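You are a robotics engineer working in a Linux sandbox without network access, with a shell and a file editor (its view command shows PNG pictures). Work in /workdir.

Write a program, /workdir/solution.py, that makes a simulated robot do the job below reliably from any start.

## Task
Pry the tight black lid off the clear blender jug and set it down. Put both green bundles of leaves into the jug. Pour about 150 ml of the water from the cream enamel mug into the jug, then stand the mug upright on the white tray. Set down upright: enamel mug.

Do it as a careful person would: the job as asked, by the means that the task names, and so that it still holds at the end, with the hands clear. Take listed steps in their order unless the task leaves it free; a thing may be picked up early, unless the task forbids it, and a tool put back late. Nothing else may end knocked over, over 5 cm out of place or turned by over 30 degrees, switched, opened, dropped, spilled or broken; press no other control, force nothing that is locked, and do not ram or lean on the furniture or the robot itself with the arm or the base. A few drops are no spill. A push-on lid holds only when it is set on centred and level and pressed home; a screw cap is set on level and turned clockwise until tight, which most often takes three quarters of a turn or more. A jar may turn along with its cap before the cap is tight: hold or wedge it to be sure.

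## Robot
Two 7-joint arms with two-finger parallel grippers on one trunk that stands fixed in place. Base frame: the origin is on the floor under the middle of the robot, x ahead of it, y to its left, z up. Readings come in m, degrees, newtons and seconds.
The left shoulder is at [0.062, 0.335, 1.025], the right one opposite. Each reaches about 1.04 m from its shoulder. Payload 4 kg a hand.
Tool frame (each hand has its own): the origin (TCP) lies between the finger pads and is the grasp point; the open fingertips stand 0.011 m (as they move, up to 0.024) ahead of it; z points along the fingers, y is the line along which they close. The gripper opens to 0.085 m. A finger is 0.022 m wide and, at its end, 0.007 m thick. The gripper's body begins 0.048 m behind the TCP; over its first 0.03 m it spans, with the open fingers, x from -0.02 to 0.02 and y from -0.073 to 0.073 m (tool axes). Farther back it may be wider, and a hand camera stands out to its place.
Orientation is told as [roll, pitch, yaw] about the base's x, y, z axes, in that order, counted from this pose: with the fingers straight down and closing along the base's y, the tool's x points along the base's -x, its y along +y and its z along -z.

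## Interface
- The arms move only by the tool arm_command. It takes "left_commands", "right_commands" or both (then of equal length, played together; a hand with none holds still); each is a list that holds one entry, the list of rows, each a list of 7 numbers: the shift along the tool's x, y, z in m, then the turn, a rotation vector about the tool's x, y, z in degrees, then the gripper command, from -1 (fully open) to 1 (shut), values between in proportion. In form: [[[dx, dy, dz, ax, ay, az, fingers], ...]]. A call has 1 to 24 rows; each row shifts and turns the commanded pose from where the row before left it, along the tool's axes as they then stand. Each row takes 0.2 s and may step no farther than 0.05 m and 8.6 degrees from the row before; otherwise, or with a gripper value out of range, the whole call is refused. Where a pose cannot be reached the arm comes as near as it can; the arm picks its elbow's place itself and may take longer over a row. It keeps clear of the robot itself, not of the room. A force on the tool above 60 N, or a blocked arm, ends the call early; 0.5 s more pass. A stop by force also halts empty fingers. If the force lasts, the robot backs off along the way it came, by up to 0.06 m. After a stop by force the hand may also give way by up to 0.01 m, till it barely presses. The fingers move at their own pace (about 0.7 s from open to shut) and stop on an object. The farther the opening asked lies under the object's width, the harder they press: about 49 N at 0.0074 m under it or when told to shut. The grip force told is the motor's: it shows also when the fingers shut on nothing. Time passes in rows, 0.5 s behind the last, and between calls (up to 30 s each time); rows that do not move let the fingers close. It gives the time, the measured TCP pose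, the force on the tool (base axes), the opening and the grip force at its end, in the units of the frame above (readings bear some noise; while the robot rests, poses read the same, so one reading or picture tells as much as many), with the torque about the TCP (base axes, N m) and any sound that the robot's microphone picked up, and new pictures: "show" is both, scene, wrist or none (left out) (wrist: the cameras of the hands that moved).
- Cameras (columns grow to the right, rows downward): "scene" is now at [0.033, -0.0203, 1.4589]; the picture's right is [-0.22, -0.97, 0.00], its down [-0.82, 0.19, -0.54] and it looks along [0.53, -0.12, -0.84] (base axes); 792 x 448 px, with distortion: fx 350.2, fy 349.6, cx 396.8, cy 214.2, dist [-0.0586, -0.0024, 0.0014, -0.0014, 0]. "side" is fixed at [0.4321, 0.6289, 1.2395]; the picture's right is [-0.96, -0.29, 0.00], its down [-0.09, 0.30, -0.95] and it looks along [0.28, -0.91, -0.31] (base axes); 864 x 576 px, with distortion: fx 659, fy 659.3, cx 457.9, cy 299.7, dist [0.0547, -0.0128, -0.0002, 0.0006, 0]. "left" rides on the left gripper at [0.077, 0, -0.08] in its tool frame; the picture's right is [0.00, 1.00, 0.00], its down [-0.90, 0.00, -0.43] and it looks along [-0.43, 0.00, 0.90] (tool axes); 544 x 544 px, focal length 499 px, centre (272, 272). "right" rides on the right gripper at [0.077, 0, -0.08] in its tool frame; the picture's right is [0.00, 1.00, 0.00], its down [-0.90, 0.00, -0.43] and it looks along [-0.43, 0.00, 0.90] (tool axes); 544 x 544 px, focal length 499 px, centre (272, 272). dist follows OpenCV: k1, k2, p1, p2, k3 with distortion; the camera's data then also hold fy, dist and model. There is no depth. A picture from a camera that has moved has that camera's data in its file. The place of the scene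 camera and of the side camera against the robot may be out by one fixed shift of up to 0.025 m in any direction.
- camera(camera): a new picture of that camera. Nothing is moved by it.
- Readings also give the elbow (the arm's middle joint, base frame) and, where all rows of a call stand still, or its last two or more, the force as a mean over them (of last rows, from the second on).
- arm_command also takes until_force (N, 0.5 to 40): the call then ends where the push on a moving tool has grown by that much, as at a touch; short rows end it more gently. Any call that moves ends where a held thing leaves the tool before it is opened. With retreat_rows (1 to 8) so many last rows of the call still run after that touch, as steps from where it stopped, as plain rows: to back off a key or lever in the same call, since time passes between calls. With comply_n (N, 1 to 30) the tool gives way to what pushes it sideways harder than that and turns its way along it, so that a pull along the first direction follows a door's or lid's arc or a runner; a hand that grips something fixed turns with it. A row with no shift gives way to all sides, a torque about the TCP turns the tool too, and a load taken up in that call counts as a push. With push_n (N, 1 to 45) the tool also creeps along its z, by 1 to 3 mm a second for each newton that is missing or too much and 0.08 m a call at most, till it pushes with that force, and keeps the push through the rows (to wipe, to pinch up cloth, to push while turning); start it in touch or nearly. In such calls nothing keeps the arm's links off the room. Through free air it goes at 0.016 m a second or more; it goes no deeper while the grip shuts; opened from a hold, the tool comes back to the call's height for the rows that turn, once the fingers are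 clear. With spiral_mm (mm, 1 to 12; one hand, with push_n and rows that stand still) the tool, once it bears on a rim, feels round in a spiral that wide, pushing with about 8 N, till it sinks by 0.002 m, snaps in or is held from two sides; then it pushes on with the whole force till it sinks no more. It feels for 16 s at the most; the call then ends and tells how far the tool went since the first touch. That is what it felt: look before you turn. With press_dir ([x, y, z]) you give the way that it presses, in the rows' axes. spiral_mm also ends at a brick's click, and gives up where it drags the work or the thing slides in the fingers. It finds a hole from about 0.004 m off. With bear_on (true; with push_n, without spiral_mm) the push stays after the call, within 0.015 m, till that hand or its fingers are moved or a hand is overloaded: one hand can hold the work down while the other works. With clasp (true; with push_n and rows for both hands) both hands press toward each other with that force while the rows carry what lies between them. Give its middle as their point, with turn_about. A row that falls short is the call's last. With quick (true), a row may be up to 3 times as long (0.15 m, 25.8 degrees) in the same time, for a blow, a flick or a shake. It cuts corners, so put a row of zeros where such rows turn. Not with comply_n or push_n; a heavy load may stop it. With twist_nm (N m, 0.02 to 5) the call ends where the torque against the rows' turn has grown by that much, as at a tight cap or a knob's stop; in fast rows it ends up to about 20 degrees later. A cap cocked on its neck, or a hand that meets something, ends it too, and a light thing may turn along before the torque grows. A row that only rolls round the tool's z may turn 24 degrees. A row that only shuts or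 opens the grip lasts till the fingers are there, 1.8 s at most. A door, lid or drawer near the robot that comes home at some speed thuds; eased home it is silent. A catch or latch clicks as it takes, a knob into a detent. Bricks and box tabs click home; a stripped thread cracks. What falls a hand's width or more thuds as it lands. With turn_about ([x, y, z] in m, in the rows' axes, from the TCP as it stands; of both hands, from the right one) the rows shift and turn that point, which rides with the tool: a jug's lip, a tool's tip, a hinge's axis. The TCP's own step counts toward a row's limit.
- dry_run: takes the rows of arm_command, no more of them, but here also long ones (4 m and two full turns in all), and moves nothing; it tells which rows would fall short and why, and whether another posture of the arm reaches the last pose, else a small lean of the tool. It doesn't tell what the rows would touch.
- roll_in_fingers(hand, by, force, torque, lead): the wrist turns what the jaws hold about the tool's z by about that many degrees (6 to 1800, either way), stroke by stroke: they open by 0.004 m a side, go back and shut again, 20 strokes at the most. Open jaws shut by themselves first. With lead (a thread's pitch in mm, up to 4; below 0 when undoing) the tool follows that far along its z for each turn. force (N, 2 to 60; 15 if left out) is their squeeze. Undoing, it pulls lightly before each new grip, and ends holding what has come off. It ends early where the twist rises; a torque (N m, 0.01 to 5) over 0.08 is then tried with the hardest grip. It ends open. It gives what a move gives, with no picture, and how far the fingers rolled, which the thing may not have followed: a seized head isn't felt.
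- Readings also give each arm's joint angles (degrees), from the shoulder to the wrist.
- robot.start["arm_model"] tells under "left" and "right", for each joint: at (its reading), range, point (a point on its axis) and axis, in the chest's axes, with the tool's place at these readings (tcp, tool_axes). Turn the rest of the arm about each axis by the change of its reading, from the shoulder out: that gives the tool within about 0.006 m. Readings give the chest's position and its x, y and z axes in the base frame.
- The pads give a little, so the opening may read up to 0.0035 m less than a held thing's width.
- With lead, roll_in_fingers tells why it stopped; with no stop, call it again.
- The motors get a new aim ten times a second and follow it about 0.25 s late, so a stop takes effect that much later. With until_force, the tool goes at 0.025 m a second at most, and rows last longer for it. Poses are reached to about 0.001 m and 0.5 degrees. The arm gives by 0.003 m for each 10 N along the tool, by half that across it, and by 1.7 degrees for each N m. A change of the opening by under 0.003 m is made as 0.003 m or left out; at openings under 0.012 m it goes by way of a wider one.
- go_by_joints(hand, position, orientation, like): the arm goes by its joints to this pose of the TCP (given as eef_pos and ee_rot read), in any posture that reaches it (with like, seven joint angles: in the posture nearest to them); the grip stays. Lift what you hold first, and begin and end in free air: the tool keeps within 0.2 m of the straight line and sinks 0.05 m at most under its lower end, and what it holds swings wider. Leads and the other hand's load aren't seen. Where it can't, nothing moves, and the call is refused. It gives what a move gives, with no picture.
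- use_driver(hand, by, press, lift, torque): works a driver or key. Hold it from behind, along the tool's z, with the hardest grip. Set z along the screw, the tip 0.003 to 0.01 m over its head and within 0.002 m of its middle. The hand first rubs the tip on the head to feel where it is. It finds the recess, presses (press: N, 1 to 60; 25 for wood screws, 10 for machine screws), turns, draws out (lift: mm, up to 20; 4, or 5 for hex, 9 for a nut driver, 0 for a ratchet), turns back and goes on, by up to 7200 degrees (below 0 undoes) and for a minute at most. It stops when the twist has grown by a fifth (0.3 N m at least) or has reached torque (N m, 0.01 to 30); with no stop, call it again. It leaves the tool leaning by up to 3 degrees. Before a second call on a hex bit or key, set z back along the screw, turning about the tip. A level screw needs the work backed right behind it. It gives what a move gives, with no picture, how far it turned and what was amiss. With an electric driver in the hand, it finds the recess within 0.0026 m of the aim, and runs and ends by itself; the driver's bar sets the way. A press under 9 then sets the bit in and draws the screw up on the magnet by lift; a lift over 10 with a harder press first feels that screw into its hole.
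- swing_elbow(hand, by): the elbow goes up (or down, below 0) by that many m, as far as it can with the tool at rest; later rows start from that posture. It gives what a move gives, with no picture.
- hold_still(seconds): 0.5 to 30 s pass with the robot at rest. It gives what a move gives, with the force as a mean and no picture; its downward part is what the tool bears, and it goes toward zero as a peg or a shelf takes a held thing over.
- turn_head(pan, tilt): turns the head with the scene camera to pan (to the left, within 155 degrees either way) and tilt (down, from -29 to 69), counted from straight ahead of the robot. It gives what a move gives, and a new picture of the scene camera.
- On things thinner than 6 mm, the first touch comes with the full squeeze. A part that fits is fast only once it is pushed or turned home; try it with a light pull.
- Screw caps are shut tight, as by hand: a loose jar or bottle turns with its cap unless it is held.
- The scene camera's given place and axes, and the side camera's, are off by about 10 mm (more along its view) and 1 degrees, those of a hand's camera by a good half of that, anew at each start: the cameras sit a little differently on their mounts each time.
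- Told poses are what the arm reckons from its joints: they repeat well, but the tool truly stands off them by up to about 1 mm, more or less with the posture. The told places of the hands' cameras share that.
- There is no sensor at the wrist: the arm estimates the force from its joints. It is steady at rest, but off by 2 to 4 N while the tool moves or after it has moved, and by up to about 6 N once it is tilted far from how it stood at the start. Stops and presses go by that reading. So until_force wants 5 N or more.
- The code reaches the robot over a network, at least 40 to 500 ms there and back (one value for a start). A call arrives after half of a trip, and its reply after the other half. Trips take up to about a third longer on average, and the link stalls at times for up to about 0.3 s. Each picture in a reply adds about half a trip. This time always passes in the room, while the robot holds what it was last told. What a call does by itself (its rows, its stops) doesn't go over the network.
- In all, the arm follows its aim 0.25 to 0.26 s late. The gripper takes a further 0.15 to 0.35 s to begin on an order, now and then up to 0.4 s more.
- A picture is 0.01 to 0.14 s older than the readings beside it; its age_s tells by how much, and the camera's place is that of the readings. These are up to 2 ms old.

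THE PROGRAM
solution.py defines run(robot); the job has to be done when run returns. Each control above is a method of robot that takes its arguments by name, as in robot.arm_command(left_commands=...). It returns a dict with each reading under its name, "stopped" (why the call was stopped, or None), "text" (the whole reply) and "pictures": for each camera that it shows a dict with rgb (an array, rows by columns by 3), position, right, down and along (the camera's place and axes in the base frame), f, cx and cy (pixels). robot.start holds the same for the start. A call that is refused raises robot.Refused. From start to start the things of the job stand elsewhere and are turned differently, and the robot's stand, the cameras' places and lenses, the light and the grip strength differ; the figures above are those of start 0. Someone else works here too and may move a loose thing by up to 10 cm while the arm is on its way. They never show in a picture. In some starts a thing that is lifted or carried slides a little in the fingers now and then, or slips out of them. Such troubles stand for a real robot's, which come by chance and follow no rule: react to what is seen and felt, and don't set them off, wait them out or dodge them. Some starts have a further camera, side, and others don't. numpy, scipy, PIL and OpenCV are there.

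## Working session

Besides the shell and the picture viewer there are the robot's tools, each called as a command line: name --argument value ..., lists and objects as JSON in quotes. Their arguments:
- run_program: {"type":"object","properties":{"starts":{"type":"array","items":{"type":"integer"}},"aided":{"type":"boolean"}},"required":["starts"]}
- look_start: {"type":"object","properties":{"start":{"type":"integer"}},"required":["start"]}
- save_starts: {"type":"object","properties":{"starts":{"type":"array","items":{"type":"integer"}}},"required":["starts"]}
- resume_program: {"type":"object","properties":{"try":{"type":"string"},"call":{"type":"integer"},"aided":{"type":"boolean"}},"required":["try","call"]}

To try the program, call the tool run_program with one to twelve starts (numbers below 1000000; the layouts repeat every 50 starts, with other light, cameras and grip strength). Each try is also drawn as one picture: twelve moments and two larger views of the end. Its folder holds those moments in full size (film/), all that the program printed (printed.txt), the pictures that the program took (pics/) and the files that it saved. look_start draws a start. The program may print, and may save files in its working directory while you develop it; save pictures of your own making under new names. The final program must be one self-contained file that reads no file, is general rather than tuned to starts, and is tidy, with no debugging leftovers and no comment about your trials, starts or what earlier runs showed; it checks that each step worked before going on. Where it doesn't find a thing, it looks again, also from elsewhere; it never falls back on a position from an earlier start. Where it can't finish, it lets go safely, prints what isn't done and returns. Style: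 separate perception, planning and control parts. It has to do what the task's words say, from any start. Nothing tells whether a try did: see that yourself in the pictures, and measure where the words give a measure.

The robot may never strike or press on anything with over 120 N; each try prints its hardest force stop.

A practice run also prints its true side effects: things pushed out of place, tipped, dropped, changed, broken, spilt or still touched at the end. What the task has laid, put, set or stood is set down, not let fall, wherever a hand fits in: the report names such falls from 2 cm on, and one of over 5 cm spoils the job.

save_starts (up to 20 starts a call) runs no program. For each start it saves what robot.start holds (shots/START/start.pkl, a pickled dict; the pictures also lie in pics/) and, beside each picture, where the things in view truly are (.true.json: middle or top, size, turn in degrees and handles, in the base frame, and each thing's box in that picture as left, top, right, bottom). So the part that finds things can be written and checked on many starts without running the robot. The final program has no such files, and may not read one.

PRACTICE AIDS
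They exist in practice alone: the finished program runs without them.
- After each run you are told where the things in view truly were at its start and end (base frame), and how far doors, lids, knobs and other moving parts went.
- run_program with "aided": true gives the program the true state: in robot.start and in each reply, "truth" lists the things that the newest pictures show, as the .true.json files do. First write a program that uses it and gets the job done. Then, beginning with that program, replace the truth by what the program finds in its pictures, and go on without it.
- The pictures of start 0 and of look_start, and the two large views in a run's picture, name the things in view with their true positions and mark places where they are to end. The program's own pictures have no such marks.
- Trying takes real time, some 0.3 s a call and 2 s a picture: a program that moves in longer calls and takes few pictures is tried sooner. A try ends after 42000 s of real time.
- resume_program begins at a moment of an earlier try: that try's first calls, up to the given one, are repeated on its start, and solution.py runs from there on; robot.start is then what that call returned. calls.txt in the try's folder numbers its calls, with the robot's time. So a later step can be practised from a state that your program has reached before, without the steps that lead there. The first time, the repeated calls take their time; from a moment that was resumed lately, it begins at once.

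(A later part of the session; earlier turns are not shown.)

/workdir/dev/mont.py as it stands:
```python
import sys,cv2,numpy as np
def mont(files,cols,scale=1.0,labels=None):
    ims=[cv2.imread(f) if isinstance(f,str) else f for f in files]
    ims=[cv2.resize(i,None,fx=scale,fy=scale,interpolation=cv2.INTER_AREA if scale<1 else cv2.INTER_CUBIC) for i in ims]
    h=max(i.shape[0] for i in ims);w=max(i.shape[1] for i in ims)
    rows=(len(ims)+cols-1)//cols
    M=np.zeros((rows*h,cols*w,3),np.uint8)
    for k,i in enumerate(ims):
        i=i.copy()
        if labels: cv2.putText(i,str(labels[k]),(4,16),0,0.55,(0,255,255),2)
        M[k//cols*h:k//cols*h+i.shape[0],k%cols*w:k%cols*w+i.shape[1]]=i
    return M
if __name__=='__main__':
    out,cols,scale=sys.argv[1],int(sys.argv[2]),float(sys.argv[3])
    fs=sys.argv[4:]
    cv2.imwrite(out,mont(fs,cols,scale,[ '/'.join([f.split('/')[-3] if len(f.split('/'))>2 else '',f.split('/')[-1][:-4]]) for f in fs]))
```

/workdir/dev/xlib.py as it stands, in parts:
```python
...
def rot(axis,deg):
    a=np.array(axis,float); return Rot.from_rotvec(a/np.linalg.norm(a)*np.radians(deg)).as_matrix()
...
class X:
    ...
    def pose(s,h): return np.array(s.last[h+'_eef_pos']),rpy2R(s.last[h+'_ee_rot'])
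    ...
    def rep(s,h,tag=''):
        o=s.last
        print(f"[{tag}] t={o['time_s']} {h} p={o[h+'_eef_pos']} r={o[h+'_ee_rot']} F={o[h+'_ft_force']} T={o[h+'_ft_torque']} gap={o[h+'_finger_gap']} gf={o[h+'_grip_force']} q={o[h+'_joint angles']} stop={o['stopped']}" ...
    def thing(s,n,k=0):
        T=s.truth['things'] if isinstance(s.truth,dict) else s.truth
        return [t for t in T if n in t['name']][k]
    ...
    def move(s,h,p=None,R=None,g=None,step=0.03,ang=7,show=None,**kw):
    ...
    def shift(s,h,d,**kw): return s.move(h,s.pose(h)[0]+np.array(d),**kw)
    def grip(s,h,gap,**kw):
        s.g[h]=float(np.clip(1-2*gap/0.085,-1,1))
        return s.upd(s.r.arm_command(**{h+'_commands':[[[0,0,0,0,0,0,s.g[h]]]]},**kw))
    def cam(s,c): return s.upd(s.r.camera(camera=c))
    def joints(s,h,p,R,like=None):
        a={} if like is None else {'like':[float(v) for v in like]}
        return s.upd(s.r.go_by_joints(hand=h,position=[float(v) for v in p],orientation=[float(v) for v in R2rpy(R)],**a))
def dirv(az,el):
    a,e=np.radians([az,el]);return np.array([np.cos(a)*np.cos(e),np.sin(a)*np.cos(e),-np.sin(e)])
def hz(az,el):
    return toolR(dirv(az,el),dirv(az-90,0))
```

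```bash
cd /workdir; sed 's/ q=.*stop=/ /' $(ls -d runs/* | tail -1)/printed.txt | head -60
```

```text
[pre] t=7.8 right p=[0.5635, -0.2612, 1.1] r=[-0.1, 19.9, -169.8] F=[0.4, -1.7, 0.8] T=[0.01, 0.01, -0.01] gap=0.0853 gf=0.1 None
[pre] t=9.0 right p=[0.6023, -0.2615, 1.0301] r=[0.0, 19.9, -170.2] F=[0.6, -0.4, 0.0] T=[-0.03, -0.02, -0.02] gap=0.0643 gf=0.0 None
[at] t=10.5 right p=[0.6188, -0.2619, 0.9819] r=[0.1, 20.2, -170.1] F=[1.3, -1.3, 1.6] T=[-0.01, 0.17, 0.01] gap=0.0643 gf=0.0 None
[grip] t=12.4 right p=[0.6184, -0.2616, 0.9822] r=[0.0, 20.3, -169.9] F=[1.3, 0.8, 1.1] T=[-0.04, 0.13, 0.01] gap=0.0377 gf=46.3 None
[press] t=13.2 right p=[0.6184, -0.261, 0.9821] r=[0.1, 20.3, -169.9] F=[0.3, 1.1, 3.9] T=[-0.1, 0.15, 0.0] gap=0.0377 gf=46.4 None
    None [0.623, -0.261, 0.964] 0 [0.634, -0.241, 0.853] 0
[tilt] t=14.1 right p=[0.6184, -0.263, 0.9823] r=[-0.4, 20.3, -170.2] F=[-0.3, 1.0, 4.4] T=[-0.54, 0.11, -0.05] gap=0.0377 gf=46.3 None
    None [0.623, -0.263, 0.964] 1 [0.635, -0.241, 0.853] 1
[tilt] t=14.9 right p=[0.6196, -0.2651, 0.9829] r=[-1.1, 20.2, -170.4] F=[-0.3, -0.7, 3.5] T=[-0.62, -0.19, 0.0] gap=0.0377 gf=46.8 None
    None [0.624, -0.265, 0.964] 1 [0.635, -0.242, 0.854] 1
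[tilt] t=15.7 right p=[0.6199, -0.2668, 0.9833] r=[-1.6, 20.4, -170.8] F=[0.9, -2.6, 3.4] T=[-0.89, -0.26, -0.03] gap=0.0377 gf=46.5 None
    None [0.625, -0.266, 0.965] 2 [0.635, -0.243, 0.854] 2
[tilt] t=16.6 right p=[0.6199, -0.2673, 0.9833] r=[-2.4, 20.3, -170.9] F=[0.5, -2.4, 3.8] T=[-0.87, -0.24, -0.01] gap=0.0377 gf=46.6 None
    None [0.625, -0.267, 0.965] 2 [0.635, -0.243, 0.855] 2
[tilt] t=17.4 right p=[0.62, -0.2686, 0.9833] r=[-3.2, 20.4, -171.3] F=[0.7, -2.6, 2.8] T=[-0.99, -0.25, -0.06] gap=0.0377 gf=46.7 None
    None [0.625, -0.268, 0.965] 2 [0.635, -0.243, 0.855] 2
[tilt] t=18.2 right p=[0.6199, -0.2689, 0.9835] r=[-4.5, 20.3, -171.8] F=[-0.5, -2.5, 3.5] T=[-0.84, -0.28, -0.06] gap=0.0381 gf=46.8 None
    None [0.625, -0.268, 0.966] 3 [0.635, -0.242, 0.856] 3
[tilt] t=19.1 right p=[0.6204, -0.2711, 0.984] r=[-5.2, 20.4, -172.2] F=[0.5, -2.5, 2.4] T=[-1.18, -0.21, 0.0] gap=0.0381 gf=46.5 None
    None [0.625, -0.27, 0.966] 4 [0.635, -0.242, 0.856] 4
[tilt] t=20.1 right p=[0.6205, -0.2719, 0.984] r=[-6.4, 20.4, -172.4] F=[2.0, -2.2, 2.2] T=[-1.07, -0.06, 0.04] gap=0.0381 gf=46.5 None
    None [0.625, -0.27, 0.966] 5 [0.634, -0.241, 0.857] 5
[tilt] t=20.9 right p=[0.6205, -0.2722, 0.9842] r=[-7.4, 20.4, -173.0] F=[1.5, -2.6, 2.0] T=[-1.2, -0.14, -0.03] gap=0.0381 gf=47.1 None
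    None [0.625, -0.27, 0.967] 5 [0.634, -0.24, 0.858] 5
[tilt] t=21.7 right p=[0.6212, -0.2735, 0.9849] r=[-8.5, 20.1, -173.1] F=[0.7, -3.0, 2.9] T=[-1.17, -0.33, -0.07] gap=0.0381 gf=46.4 None
    None [0.626, -0.271, 0.967] 6 [0.634, -0.239, 0.859] 6
[tilt] t=22.6 right p=[0.6214, -0.2746, 0.9849] r=[-9.1, 20.2, -173.4] F=[0.2, -5.0, 4.1] T=[-1.04, -0.2, -0.02] gap=0.0381 gf=46.9 None
    None [0.626, -0.272, 0.967] 7 [0.634, -0.239, 0.859] 7
[tilt] t=23.4 right p=[0.6216, -0.2727, 0.9855] r=[-11.6, 20.3, -174.1] F=[0.5, -2.7, 3.7] T=[-0.59, -0.18, 0.02] gap=0.0381 gf=46.4 None
    None [0.626, -0.27, 0.968] 9 [0.633, -0.232, 0.861] 9
[tilt] t=24.4 right p=[0.6211, -0.2708, 0.9853] r=[-11.0, 20.3, -174.0] F=[1.9, -1.6, 3.8] T=[-0.23, 0.0, 0.09] gap=0.0381 gf=46.7 None
    None [0.626, -0.268, 0.968] 8 [0.633, -0.232, 0.86] 8
[tilt] t=25.3 right p=[0.621, -0.2681, 0.9853] r=[-10.2, 20.3, -173.8] F=[1.3, 0.8, 3.8] T=[-0.09, -0.13, 0.07] gap=0.0381 gf=46.7 None
    None [0.626, -0.265, 0.968] 8 [0.633, -0.23, 0.86] 8
[tilt] t=26.1 right p=[0.6206, -0.2669, 0.9852] r=[-9.8, 20.2, -173.6] F=[0.4, 2.5, 4.0] T=[-0.14, -0.19, -0.01] gap=0.0381 gf=46.9 None
    None [0.625, -0.264, 0.967] 7 [0.632, -0.23, 0.86] 7
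[tilt] t=26.9 right p=[0.6204, -0.266, 0.985] r=[-9.0, 20.1, -173.2] F=[-0.5, 2.4, 4.8] T=[0.19, -0.23, -0.02] gap=0.0381 gf=46.9 None
    None [0.625, -0.264, 0.967] 7 [0.632, -0.23, 0.86] 7
[tilt] t=27.8 right p=[0.6192, -0.2642, 0.9848] r=[-8.2, 20.3, -172.7] F=[0.9, 3.5, 6.6] T=[0.08, 0.19, -0.02] gap=0.0377 gf=46.4 None
    None [0.624, -0.262, 0.967] 7 [0.631, -0.229, 0.859] 7
[tilt] t=28.6 right p=[0.6192, -0.2637, 0.9845] r=[-7.2, 20.4, -172.2] F=[0.2, 3.1, 7.0] T=[-0.02, 0.13, -0.02] gap=0.0377 gf=46.3 None
    None [0.624, -0.262, 0.967] 6 [0.632, -0.23, 0.858] 6
[tilt] t=29.4 right p=[0.6198, -0.2643, 0.984] r=[-5.7, 20.4, -171.9] F=[0.0, 1.2, 5.3] T=[-0.03, 0.14, 0.01] gap=0.0377 gf=46.8 None
    None [0.624, -0.263, 0.966] 5 [0.633, -0.234, 0.857] 5
[tilt] t=30.3 right p=[0.6199, -0.2633, 0.9833] r=[-4.5, 20.4, -171.4] F=[-0.3, 1.7, 5.7] T=[-0.07, 0.05, 0.02] gap=0.0377 gf=46.4 None
    None [0.625, -0.262, 0.966] 3 [0.633, -0.235, 0.856] 3
[tilt] t=31.1 right p=[0.6189, -0.2626, 0.9829] r=[-3.7, 20.6, -171.0] F=[-0.5, 1.6, 4.4] T=[0.06, -0.08, -0.04] gap=0.0377 gf=46.4 None
    None [0.624, -0.262, 0.965] 3 [0.633, -0.236, 0.855] 3
[tilt] t=31.9 right p=[0.6189, -0.2618, 0.9823] r=[-2.6, 20.4, -170.8] F=[-1.2, 2.0, 5.6] T=[0.04, 0.07, -0.06] gap=0.0377 gf=46.9 None
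    None [0.624, -0.261, 0.965] 2 [0.633, -0.238, 0.854] 2
[tilt] t=32.8 right p=[0.6192, -0.2619, 0.9816] r=[-1.3, 20.6, -170.2] F=[-0.7, 1.0, 3.9] T=[0.02, -0.1, -0.08] gap=0.0377 gf=46.7 None
    None [0.624, -0.262, 0.964] 1 [0.634, -0.241, 0.853] 1
[tilt] t=33.6 right p=[0.6185, -0.2611, 0.9814] r=[-0.8, 20.6, -170.1] F=[-2.0, 0.3, 4.8] T=[0.34, -0.02, -0.03] gap=0.0377 gf=45.9 None
    None [0.623, -0.261, 0.964] 0 [0.634, -0.24, 0.853] 0
```

```bash
cd /workdir; cat > dev/top.py <<'E'
import pickle,json,sys,cv2,numpy as np
sys.path.insert(0,'dev')
from mont import mont
def proj(c,P):
    d=P-np.array(c['position']);z=d@np.array(c['along']);x=d@np.array(c['right'])/z;y=d@np.array(c['down'])/z
    if 'dist' in c:
        k1,k2,p1,p2,k3=c['dist'];r=x*x+y*y;s=1+k1*r+k2*r*r
        x,y=x*s+2*p1*x*y+p2*(r+2*x*x),y*s+p1*(r+2*y*y)+2*p2*x*y
    return np.stack([c['f']*x+c['cx'],c.get('fy',c['f'])*y+c['cy']],-1)
S=400
def px(p): return (int((0.75-p[1])*S),int((1.1-p[0])*S))
ims=[];L=[]
for n in range(int(sys.argv[1]),int(sys.argv[2])):
    s=pickle.load(open(f'shots/{n}/start.pkl','rb'));c=s['pictures']['scene']
    xs=1.1-np.arange(int(0.7*S))/S;ys=0.75-np.arange(int(1.55*S))/S
    Y,Xg=np.meshgrid(ys,xs);P=np.stack([Xg,Y,np.full_like(Y,0.76)],-1)
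    uv=proj(c,P).astype(np.float32)
    im=cv2.remap(c['rgb'][...,::-1],uv[...,0],uv[...,1],cv2.INTER_LINEAR)
    im=(255*(im/255.)**0.7).astype(np.uint8)
    T={}
    for t in json.load(open(f'shots/{n}/pics/000_scene.true.json'))['things']:
        T[t['name']]=t
    l=T['blender lid'];a=np.radians(l['yaw']);cv2.circle(im,px(l['centre']),int(0.058*S),(0,0,255),1)
    cv2.line(im,px(l['centre']),px(np.array(l['centre'][:2])+0.105*np.array([np.cos(a),np.sin(a)])),(0,0,255),2)
    l=T['enamel cup'];a=np.radians(l['yaw']);d=np.array([np.cos(a),np.sin(a)]);m=np.array(l['centre'][:2])-0.014*d
    cv2.circle(im,px(m),int(0.04*S),(0,255,0),1);cv2.line(im,px(m),px(m+0.068*d),(0,255,0),2)
    for sh,col in((0.335,(255,128,0)),(-0.335,(255,0,255))):
        cv2.circle(im,px((0.062,sh)),int(0.95*S),col,1)
    for y in np.arange(-0.7,0.71,0.1): cv2.line(im,px((0.4,y)),px((0.42,y)),(0,0,0),1)
    for x in np.arange(0.5,1.1,0.1): cv2.line(im,px((x,0.75)),px((x,0.72)),(0,255,255),1)
    if 'pandan tea box' in T: cv2.circle(im,px(T['pandan tea box']['centre']),3,(0,255,255),-1)
    ims.append(im);L.append(n)
cv2.imwrite(sys.argv[3],mont(ims,3,1,L))
E
python3 dev/top.py 0 15 dev/m1.jpg; python3 dev/top.py 15 30 dev/m2.jpg
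```

```text
Traceback (most recent call last):
  File "/workdir/dev/top.py", line 23, in <module>
    l=T['blender lid'];a=np.radians(l['yaw']);cv2.circle(im,px(l['centre']),int(0.058*S),(0,0,255),1)
      ~^^^^^^^^^^^^^^^
KeyError: 'blender lid'
Traceback (most recent call last):
  File "/workdir/dev/top.py", line 23, in <module>
    l=T['blender lid'];a=np.radians(l['yaw']);cv2.circle(im,px(l['centre']),int(0.058*S),(0,0,255),1)
      ~^^^^^^^^^^^^^^^
KeyError: 'blender lid'
```

View /workdir/dev/m1.jpg

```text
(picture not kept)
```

View /workdir/dev/m2.jpg

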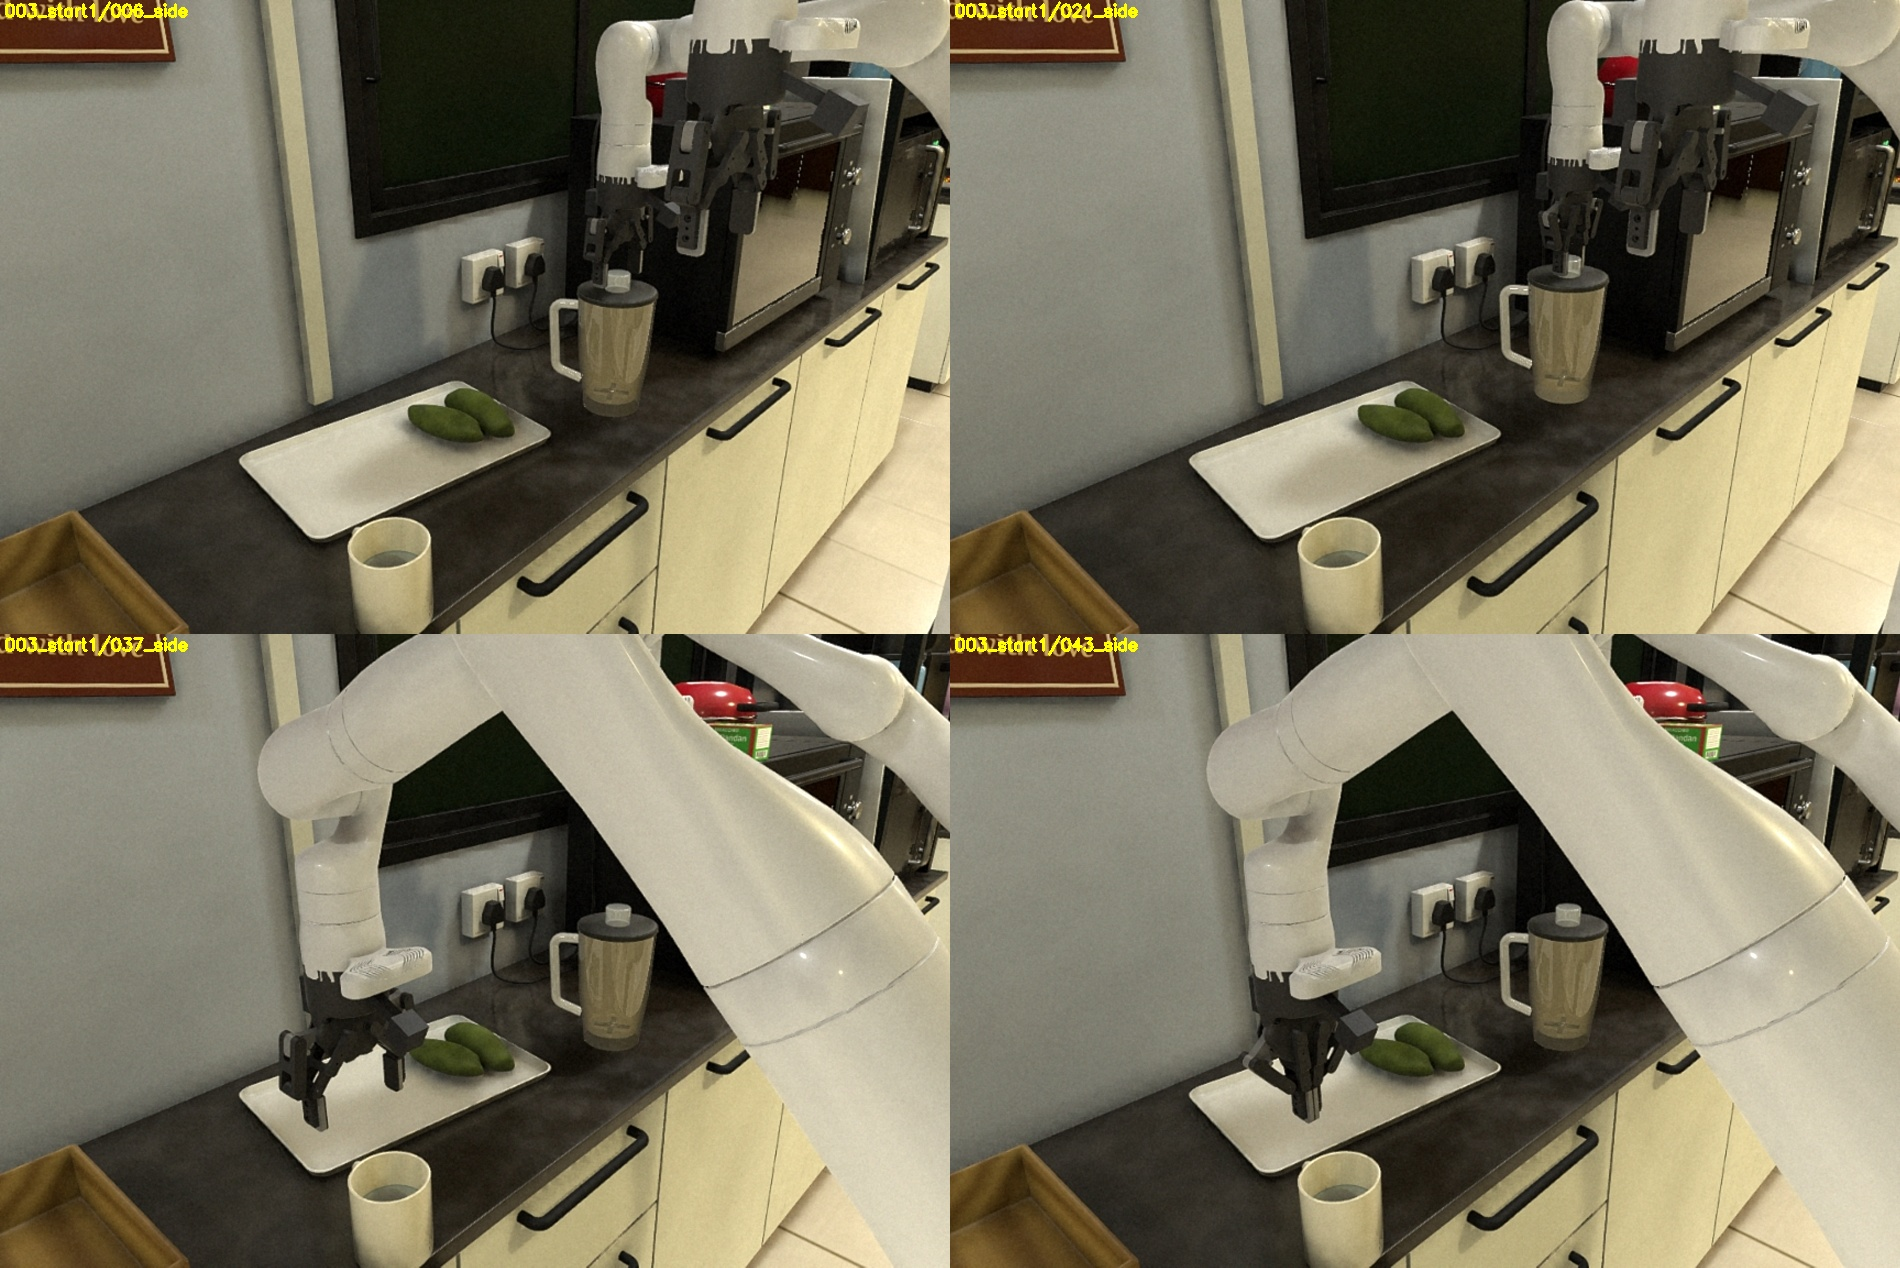

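```bash
cd /workdir; sed -i "s/l=T\['blender lid'\];a=np.radians(l\['yaw'\]);/l=dict(T['blender jug']);a=np.radians(l['yaw']);l['centre']=np.array(l['centre'][:2])-0.0235*np.array([np.cos(a),np.sin(a)]);/" dev/top.py; python3 dev/top.py 0 15 dev/m1.jpg && python3 dev/top.py 15 30 dev/m2.jpg && echo ok
```

```text
ok
```

View /workdir/dev/m1.jpg

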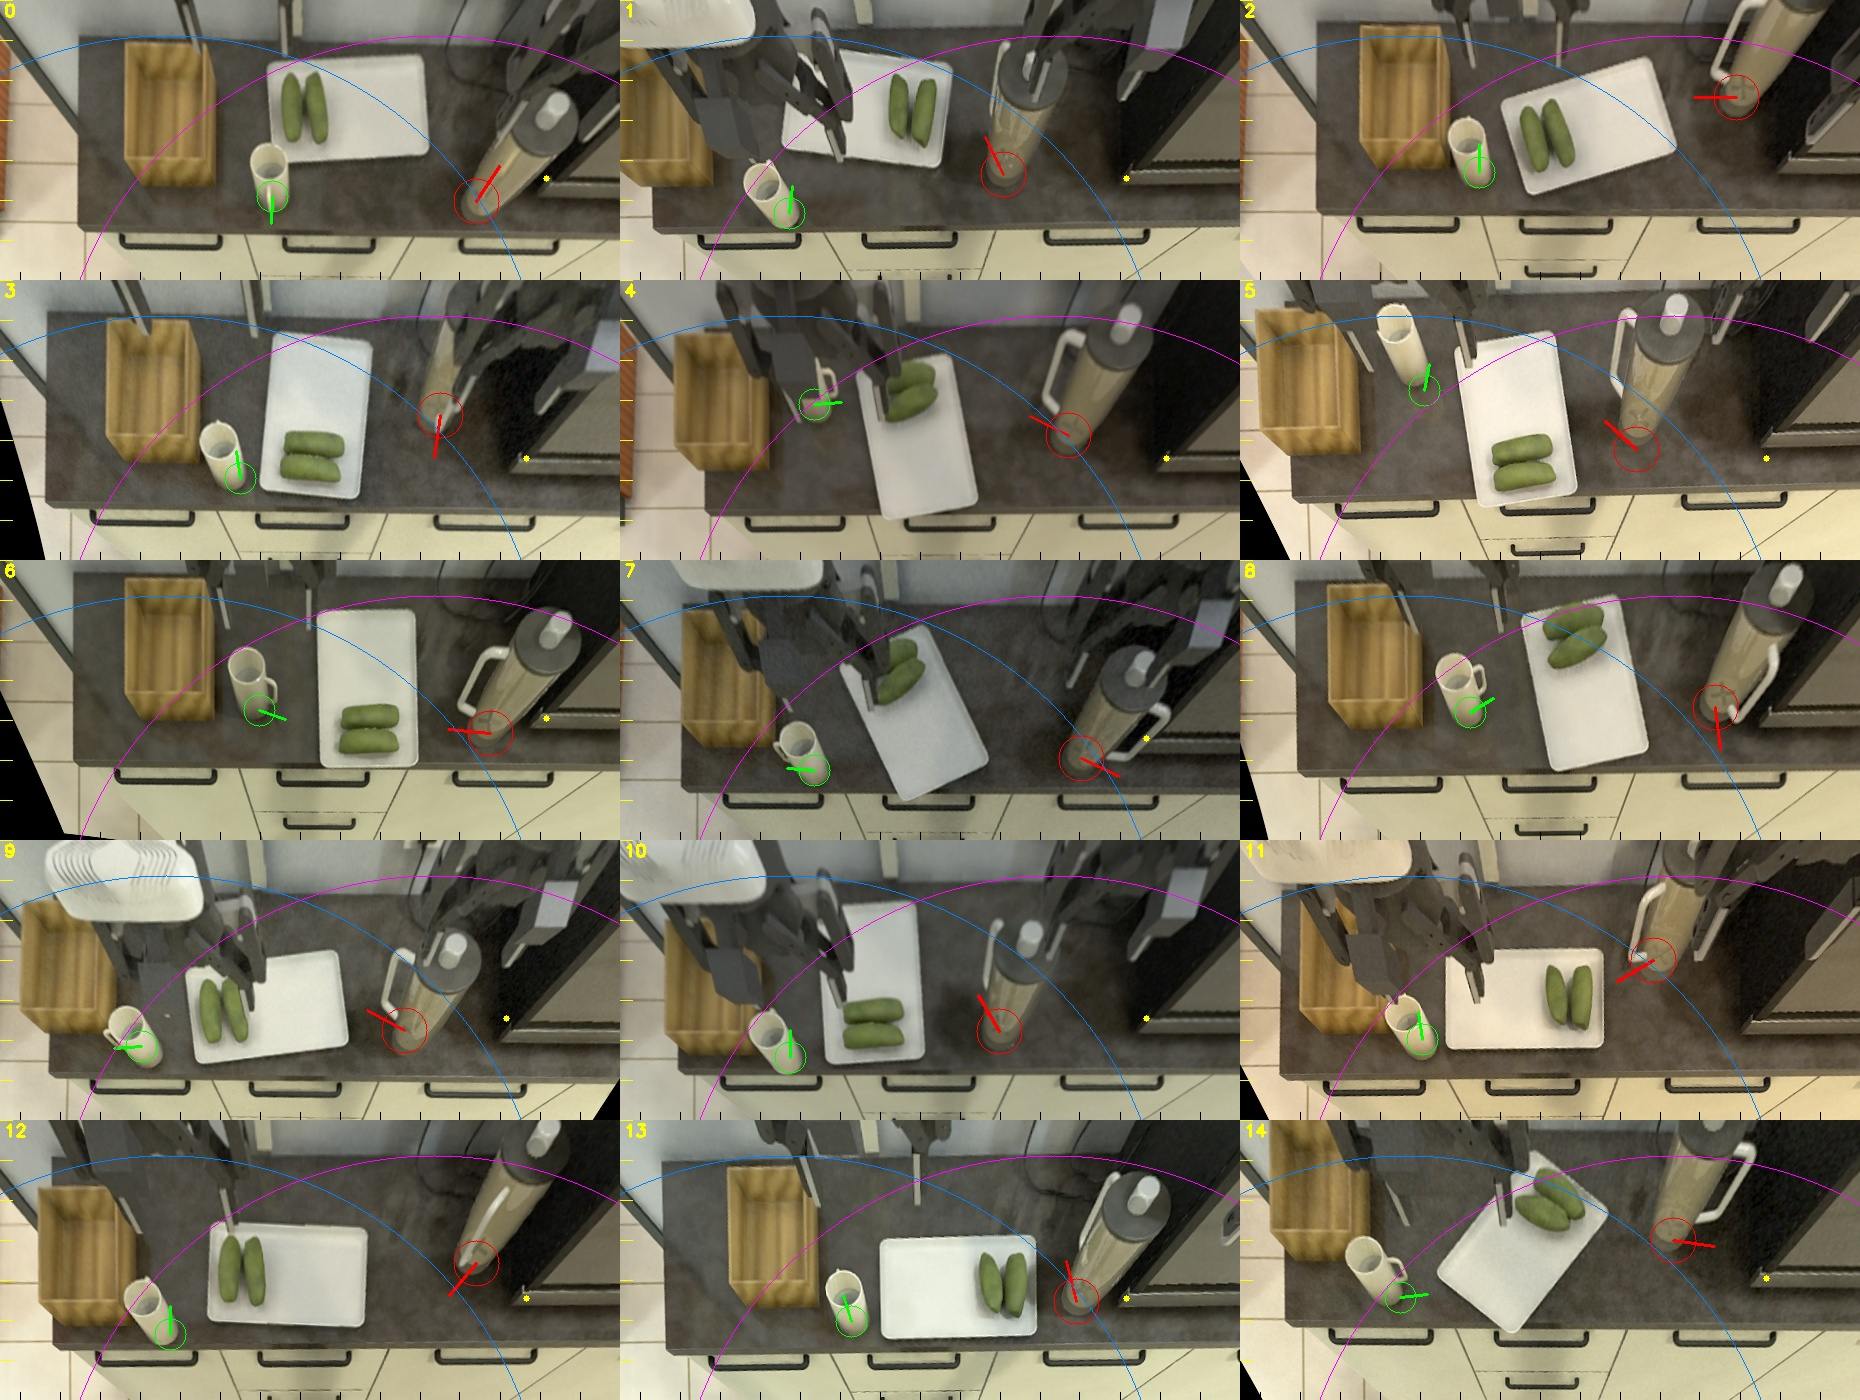

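View /workdir/dev/m2.jpg

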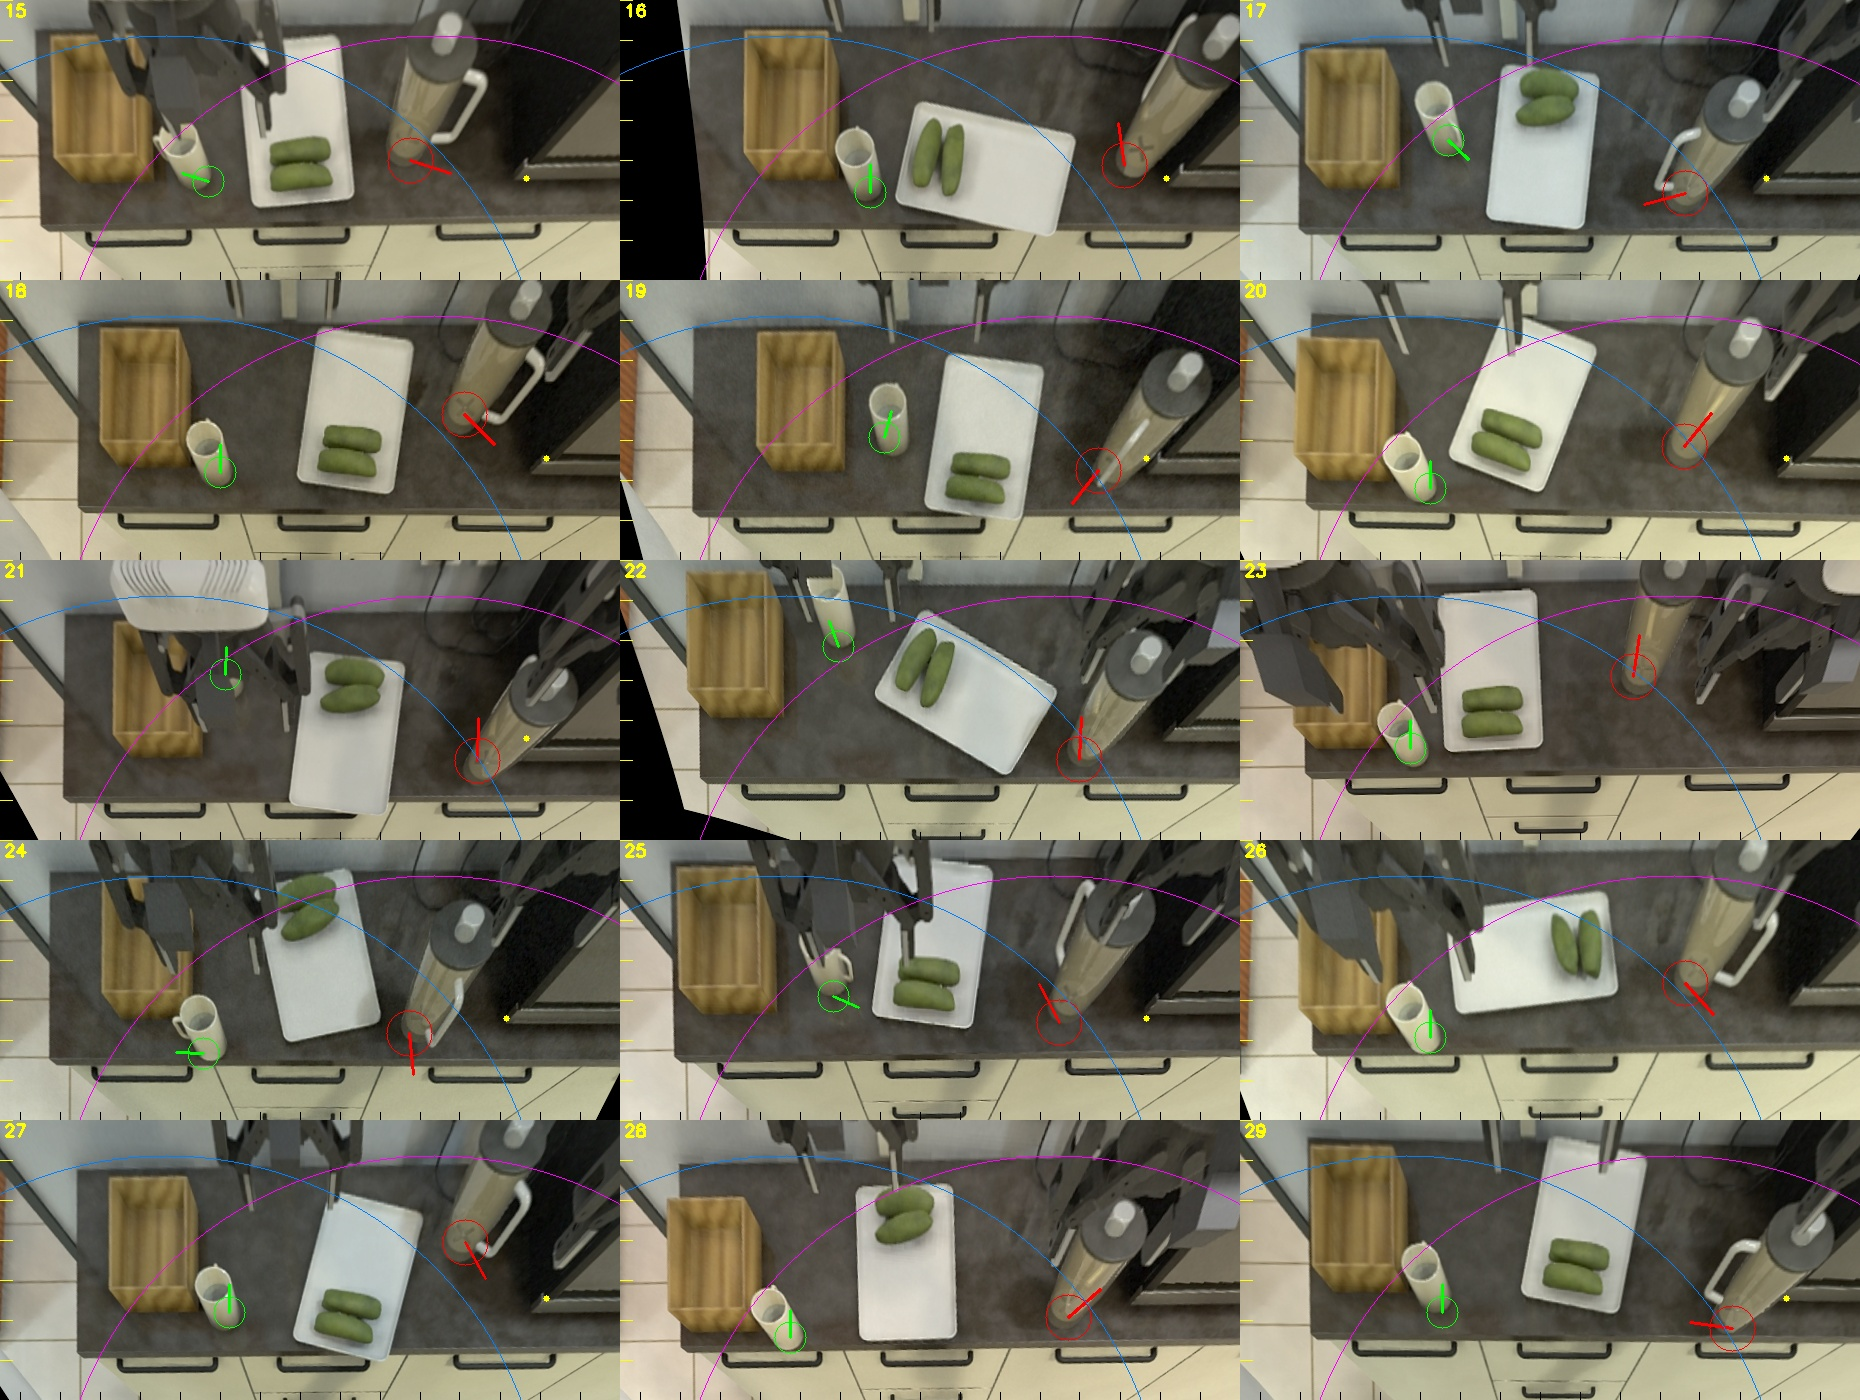

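```bash
cd /workdir; cat > dev/e4.py <<'E'
def run(robot):
    x=X(robot)
    j=x.thing('jug');yaw=j['yaw'];lid=np.array(j['centre'])-0.0235*dirv(yaw,0);lid[2]=0.963
    RR=hz(-10,60)
    x.joints('right',[0.45,-0.35,1.15],RR);x.rep('right','pre')
    x.move('right',[lid[0]-0.06,lid[1],1.1],RR,show='wrist');x.rep('right','pre')
    x.move('right',[lid[0]-0.02,lid[1],1.03],RR,g=-0.5,show='wrist');x.rep('right','pre')
    k=np.array([lid[0],lid[1],0.972])
    x.move('right',k-RR[:,2]*0.011,RR,step=0.015);x.rep('right','at')
    x.grip('right',0);x.rep('right','grip')
    def st():
        o=x.last
        print('   ',o.get('heard'), x.thing('jug'))
    x.shift('right',[0,0,0.012],step=0.004);x.rep('right','lift');st()
    k2=np.array([0.60,-0.31,0.984])
    x.move('right',k2-RR[:,2]*0.011,RR,step=0.012);x.rep('right','carried');st()
    R2=hz(-100,60)
    for a in range(-20,-101,-10):
        R2=hz(a,60);x.move('right',k2-R2[:,2]*0.011,R2,ang=5);x.rep('right','turn');st()
    x.cam('side')
    x.shift('right',[0,0,-0.013],step=0.004);x.rep('right','down');st()
    x.grip('right',0.07);x.shift('right',-R2[:,2]*0.1);st()
E
cat dev/xlib.py dev/e4.py > solution.py
```

```text
(no output)
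```

run_program --starts '[26]' --aided true

```text
start 26: the program ran to its end; ended at 33 s after 20 calls; force stops 0; side effects: blender jug was pushed out of place; picture: runs/006_start26/film.png
truly, at the start (base frame, m): blender jug middle [0.724, -0.38, 0.853], turned -138.0 degrees; pandan bundle middle [0.804, -0.118, 0.787], turned 6.0 degrees; pandan bundle middle [0.8, -0.059, 0.783], turned 14.0 degrees; enamel cup middle [0.62, 0.275, 0.805], turned 0.0 degrees; draining tray top [0.789, 0.018, 0.764], turned 6.0 degrees; blender lid middle [0.741, -0.364, 0.963], turned -138.0 degrees
truly, at the end (base frame, m): blender jug middle [0.587, -0.292, 0.853], turned 132.0 degrees; pandan bundle middle [0.804, -0.118, 0.787], turned 6.0 degrees; pandan bundle middle [0.8, -0.059, 0.783], turned 14.0 degrees; enamel cup middle [0.62, 0.275, 0.805], turned 0.0 degrees; draining tray top [0.789, 0.018, 0.764], turned 6.0 degrees; blender lid middle [0.603, -0.31, 0.963], turned 132.0 degrees; blender rotor middle [0.603, -0.31, 0.783], turned to 0.0 degrees (shut 0.0, open 360.0); pandan tea box middle [0.705, -0.615, 1.197], turned 0.0 degrees; draining tray middle [0.789, 0.018, 0.768], turned 6.0 degrees; waffle maker cord middle [0.948, -0.519, 0.942]
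truly, parts that move: blender rotor turns from 0 (shut) to 360 (open) degrees: -0 at the start, -0 to -0 on the way, 0 at the end; waffle maker socket switch turns from -7 (shut) to 7 (open) degrees: -7 at the start, -7 to -7 on the way, -7 at the end; oven socket switch turns from -7 (shut) to 7 (open) degrees: 7 at the start, 7 to 7 on the way, 7 at the end; oven door turns from 0 (shut) to 88 (open) degrees: 0 at the start, 0 to 0 on the way, 0 at the end
30.0, 129.8] F=[2.0, 3.9, -4.3] T=[-0.43, 0.13, -0.31] gap=0.0375 gf=44.2 q=[-120.9, -59.8, -82.2, 90.3, -51.3, 67.7, -16.2] stop=None
    None {'name': 'blender jug', 'centre': [0.576, -0.311, 0.865], 'size': [0.165, 0.112, 0.185], 'yaw': -178.0, 'tilt': 0, 'foot_top_z': [0.772, 0.958]}
[turn] t=23.8 right p=[0.5981, -0.305, 0.9936] r=[-0.4, 29.8, 120.1] F=[3.0, 1.5, -4.6] T=[-0.24, 0.27, -0.12] gap=0.0375 gf=43.7 q=[-123.0, -62.9, -80.8, 85.1, -50.0, 73.7, -27.8] stop=None
    None {'name': 'blender jug', 'centre': [0.579, -0.305, 0.865], 'size': [0.165, 0.112, 0.185], 'yaw': 173.0, 'tilt': 1, 'foot_top_z': [0.771, 0.958]}
[turn] t=25.1 right p=[0.5983, -0.3048, 0.9932] r=[0.1, 30.0, 110.1] F=[2.8, 3.0, -4.5] T=[-0.36, 0.08, -0.26] gap=0.0375 gf=44.1 q=[-125.8, -65.8, -79.7, 78.7, -48.3, 80.8, -39.7] stop=None
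    None {'name': 'blender jug', 'centre': [0.578, -0.302, 0.865], 'size': [0.165, 0.112, 0.185], 'yaw': 162.0, 'tilt': 0, 'foot_top_z': [0.772, 0.957]}
[turn] t=26.3 right p=[0.599, -0.304, 0.9936] r=[0.0, 30.3, 99.6] F=[2.5, 0.7, -3.3] T=[0.12, 0.12, -0.2] gap=0.0375 gf=43.8 q=[-129.1, -67.9, -78.9, 72.0, -47.4, 87.9, -51.2] stop=None
    None {'name': 'blender jug', 'centre': [0.58, -0.298, 0.865], 'size': [0.165, 0.112, 0.185], 'yaw': 152.0, 'tilt': 0, 'foot_top_z': [0.771, 0.958]}
[turn] t=27.4 right p=[0.5997, -0.3052, 0.9942] r=[0.0, 29.6, 90.2] F=[2.9, 1.2, -3.6] T=[-0.06, 0.22, -0.21] gap=0.0375 gf=43.9 q=[-133.2, -68.8, -78.9, 65.6, -47.4, 94.8, -60.9] stop=None
    None {'name': 'blender jug', 'centre': [0.582, -0.295, 0.865], 'size': [0.165, 0.112, 0.185], 'yaw': 143.0, 'tilt': 0, 'foot_top_z': [0.772, 0.958]}
[turn] t=28.7 right p=[0.6013, -0.3046, 0.9926] r=[-0.2, 30.2, 79.7] F=[2.8, 1.1, -2.7] T=[-0.01, 0.21, -0.18] gap=0.0375 gf=43.7 q=[-137.4, -70.1, -79.0, 58.1, -47.7, 102.1, -72.3] stop=None
    None {'name': 'blender jug', 'centre': [0.586, -0.292, 0.864], 'size': [0.165, 0.112, 0.185], 'yaw': 132.0, 'tilt': 1, 'foot_top_z': [0.77, 0.957]}
[down] t=30.4 right p=[0.6011, -0.3045, 0.9818] r=[-0.3, 30.1, 79.7] F=[2.0, -1.2, -0.9] T=[0.18, -0.09, -0.11] gap=0.0375 gf=43.7 q=[-136.9, -71.0, -79.2, 59.6, -48.2, 100.8, -72.2] stop=None
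    None {'name': 'blender jug', 'centre': [0.586, -0.292, 0.853], 'size': [0.165, 0.112, 0.185], 'yaw': 132.0, 'tilt': 1, 'foot_top_z': [0.759, 0.946]}
    None {'name': 'blender jug', 'centre': [0.587, -0.292, 0.853], 'size': [0.165, 0.112, 0.185], 'yaw': 132.0, 'tilt': 0, 'foot_top_z': [0.76, 0.945]}
```

```bash
cd /workdir; cat >> dev/xlib.py <<'E'

class Kin:
    def __init__(s,robot,h):
        m=robot.start['arm_model'][h] if hasattr(robot,'start') else robot['arm_model'][h]
        s.at=np.array(m['at']);s.rng=np.array(m['range']);c=np.array([0,0,1.0248])
        s.pt=np.array(m['point'])+c;s.ax=np.array(m['axis']);s.ax/=np.linalg.norm(s.ax,axis=1)[:,None]
        s.tcp=np.array(m['tcp'])+c;s.R=Rot.from_matrix(np.array(m['tool_axes']).T).as_matrix()
    def fk(s,q):
        R=np.eye(3);t=np.zeros(3);P=[];A=[]
        for i in range(7):
            P.append(R@s.pt[i]+t);A.append(R@s.ax[i])
            Q=rot(s.ax[i],q[i]-s.at[i]);t=t+R@(s.pt[i]-Q@s.pt[i]);R=R@Q
        p=R@s.tcp+t;P=np.array(P);A=np.array(A)
        return p,R@s.R,np.vstack([np.cross(A,p-P).T,A.T]),P
    def ik(s,p,R,q0,n=100):
        q=np.array(q0,float)
        for _ in range(n):
            a,B,J,_p=s.fk(q);e=np.r_[p-a,Rot.from_matrix(R@B.T).as_rotvec()*0.3];J[3:]*=0.3
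            d=np.degrees(J.T@np.linalg.solve(J@J.T+1e-4*np.eye(6),e));d*=min(1,10/max(abs(d).max(),1e-9))
            q=np.clip(q+d,s.rng[:,0],s.rng[:,1])
            if np.linalg.norm(e)<1e-4:break
        return q,np.linalg.norm(e)
def goto(x,h,p,R,K):
    k=K[h];p=np.array(p,float);w=p-R[:,2]*0.309-k.pt[1];az=-np.degrees(np.arctan2(w[1],w[0]))
    best=None
    for j5,j6,j7 in((0,60,0),(0,60,120),(0,60,-120),(0,-40,0),(80,50,-80),(-80,50,80)):
        q,e=k.ik(p,R,[az,30,0,70,j5,j6,j7])
        c=e*1e4+abs(q[2])+0.3*abs(q[4])+0.3*abs(q[6])
        if best is None or c<best[0]:best=(c,q,e)
    o=x.joints(h,p,R,best[1]);print('goto',best[1].round(),round(best[2],4),o[h+'_joint angles'])
    return o
E
cat > dev/e5.py <<'E'
def run(robot):
    x=X(robot);K={h:Kin(robot,h) for h in('left','right')}
    x.shift('right',[0,0,0.03]);x.move('right',[0.62,-0.42,1.05]);x.move('right',[0.62,-0.42,0.82]);x.cam('right')
    x.shift('right',[0,0,-0.04],until_force=5);x.rep('right','lid down');print(x.last['text'].split('\n')[-6:],x.thing('lid'))
    x.grip('right',0.065);x.shift('right',-x.pose('right')[1][:,2]*0.1,show='wrist');x.shift('right',[-0.1,0,0.2])
    x.grip('left',0.05);x.shift('left',-x.pose('left')[1][:,2]*0.1);x.shift('left',[0,0.05,0.2])
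    j=x.thing('jug');J=np.array(j['centre'])-0.0235*dirv(j['yaw'],0);print(j)
    for p,R in(([J[0]-0.1,J[1],1.12],hz(0,55)),([J[0]-0.05,J[1],1.03],hz(0,55)),([J[0]-0.22,J[1],0.93],hz(0,0)),([J[0]-0.2,J[1],1.1],hz(0,30))):
        x.move('right',p,R,show='wrist');x.rep('right','look')
    x.move('right',[0.35,-0.4,1.1],hz(0,45))
    b=[x.thing('bundle',k) for k in (0,1)];B=(np.array(b[0]['centre'])+b[1]['centre'])/2
    x.move('left',B+[-0.05,0,0.22],hz(0,60),show='wrist',g=-1);x.rep('left','look')
    x.move('left',B+[-0.03,0,0.12],hz(0,60),show='wrist');x.rep('left','look')
    x.cam('scene')
E
cat dev/xlib.py dev/e5.py > solution.py
```

```text
(no output)
```

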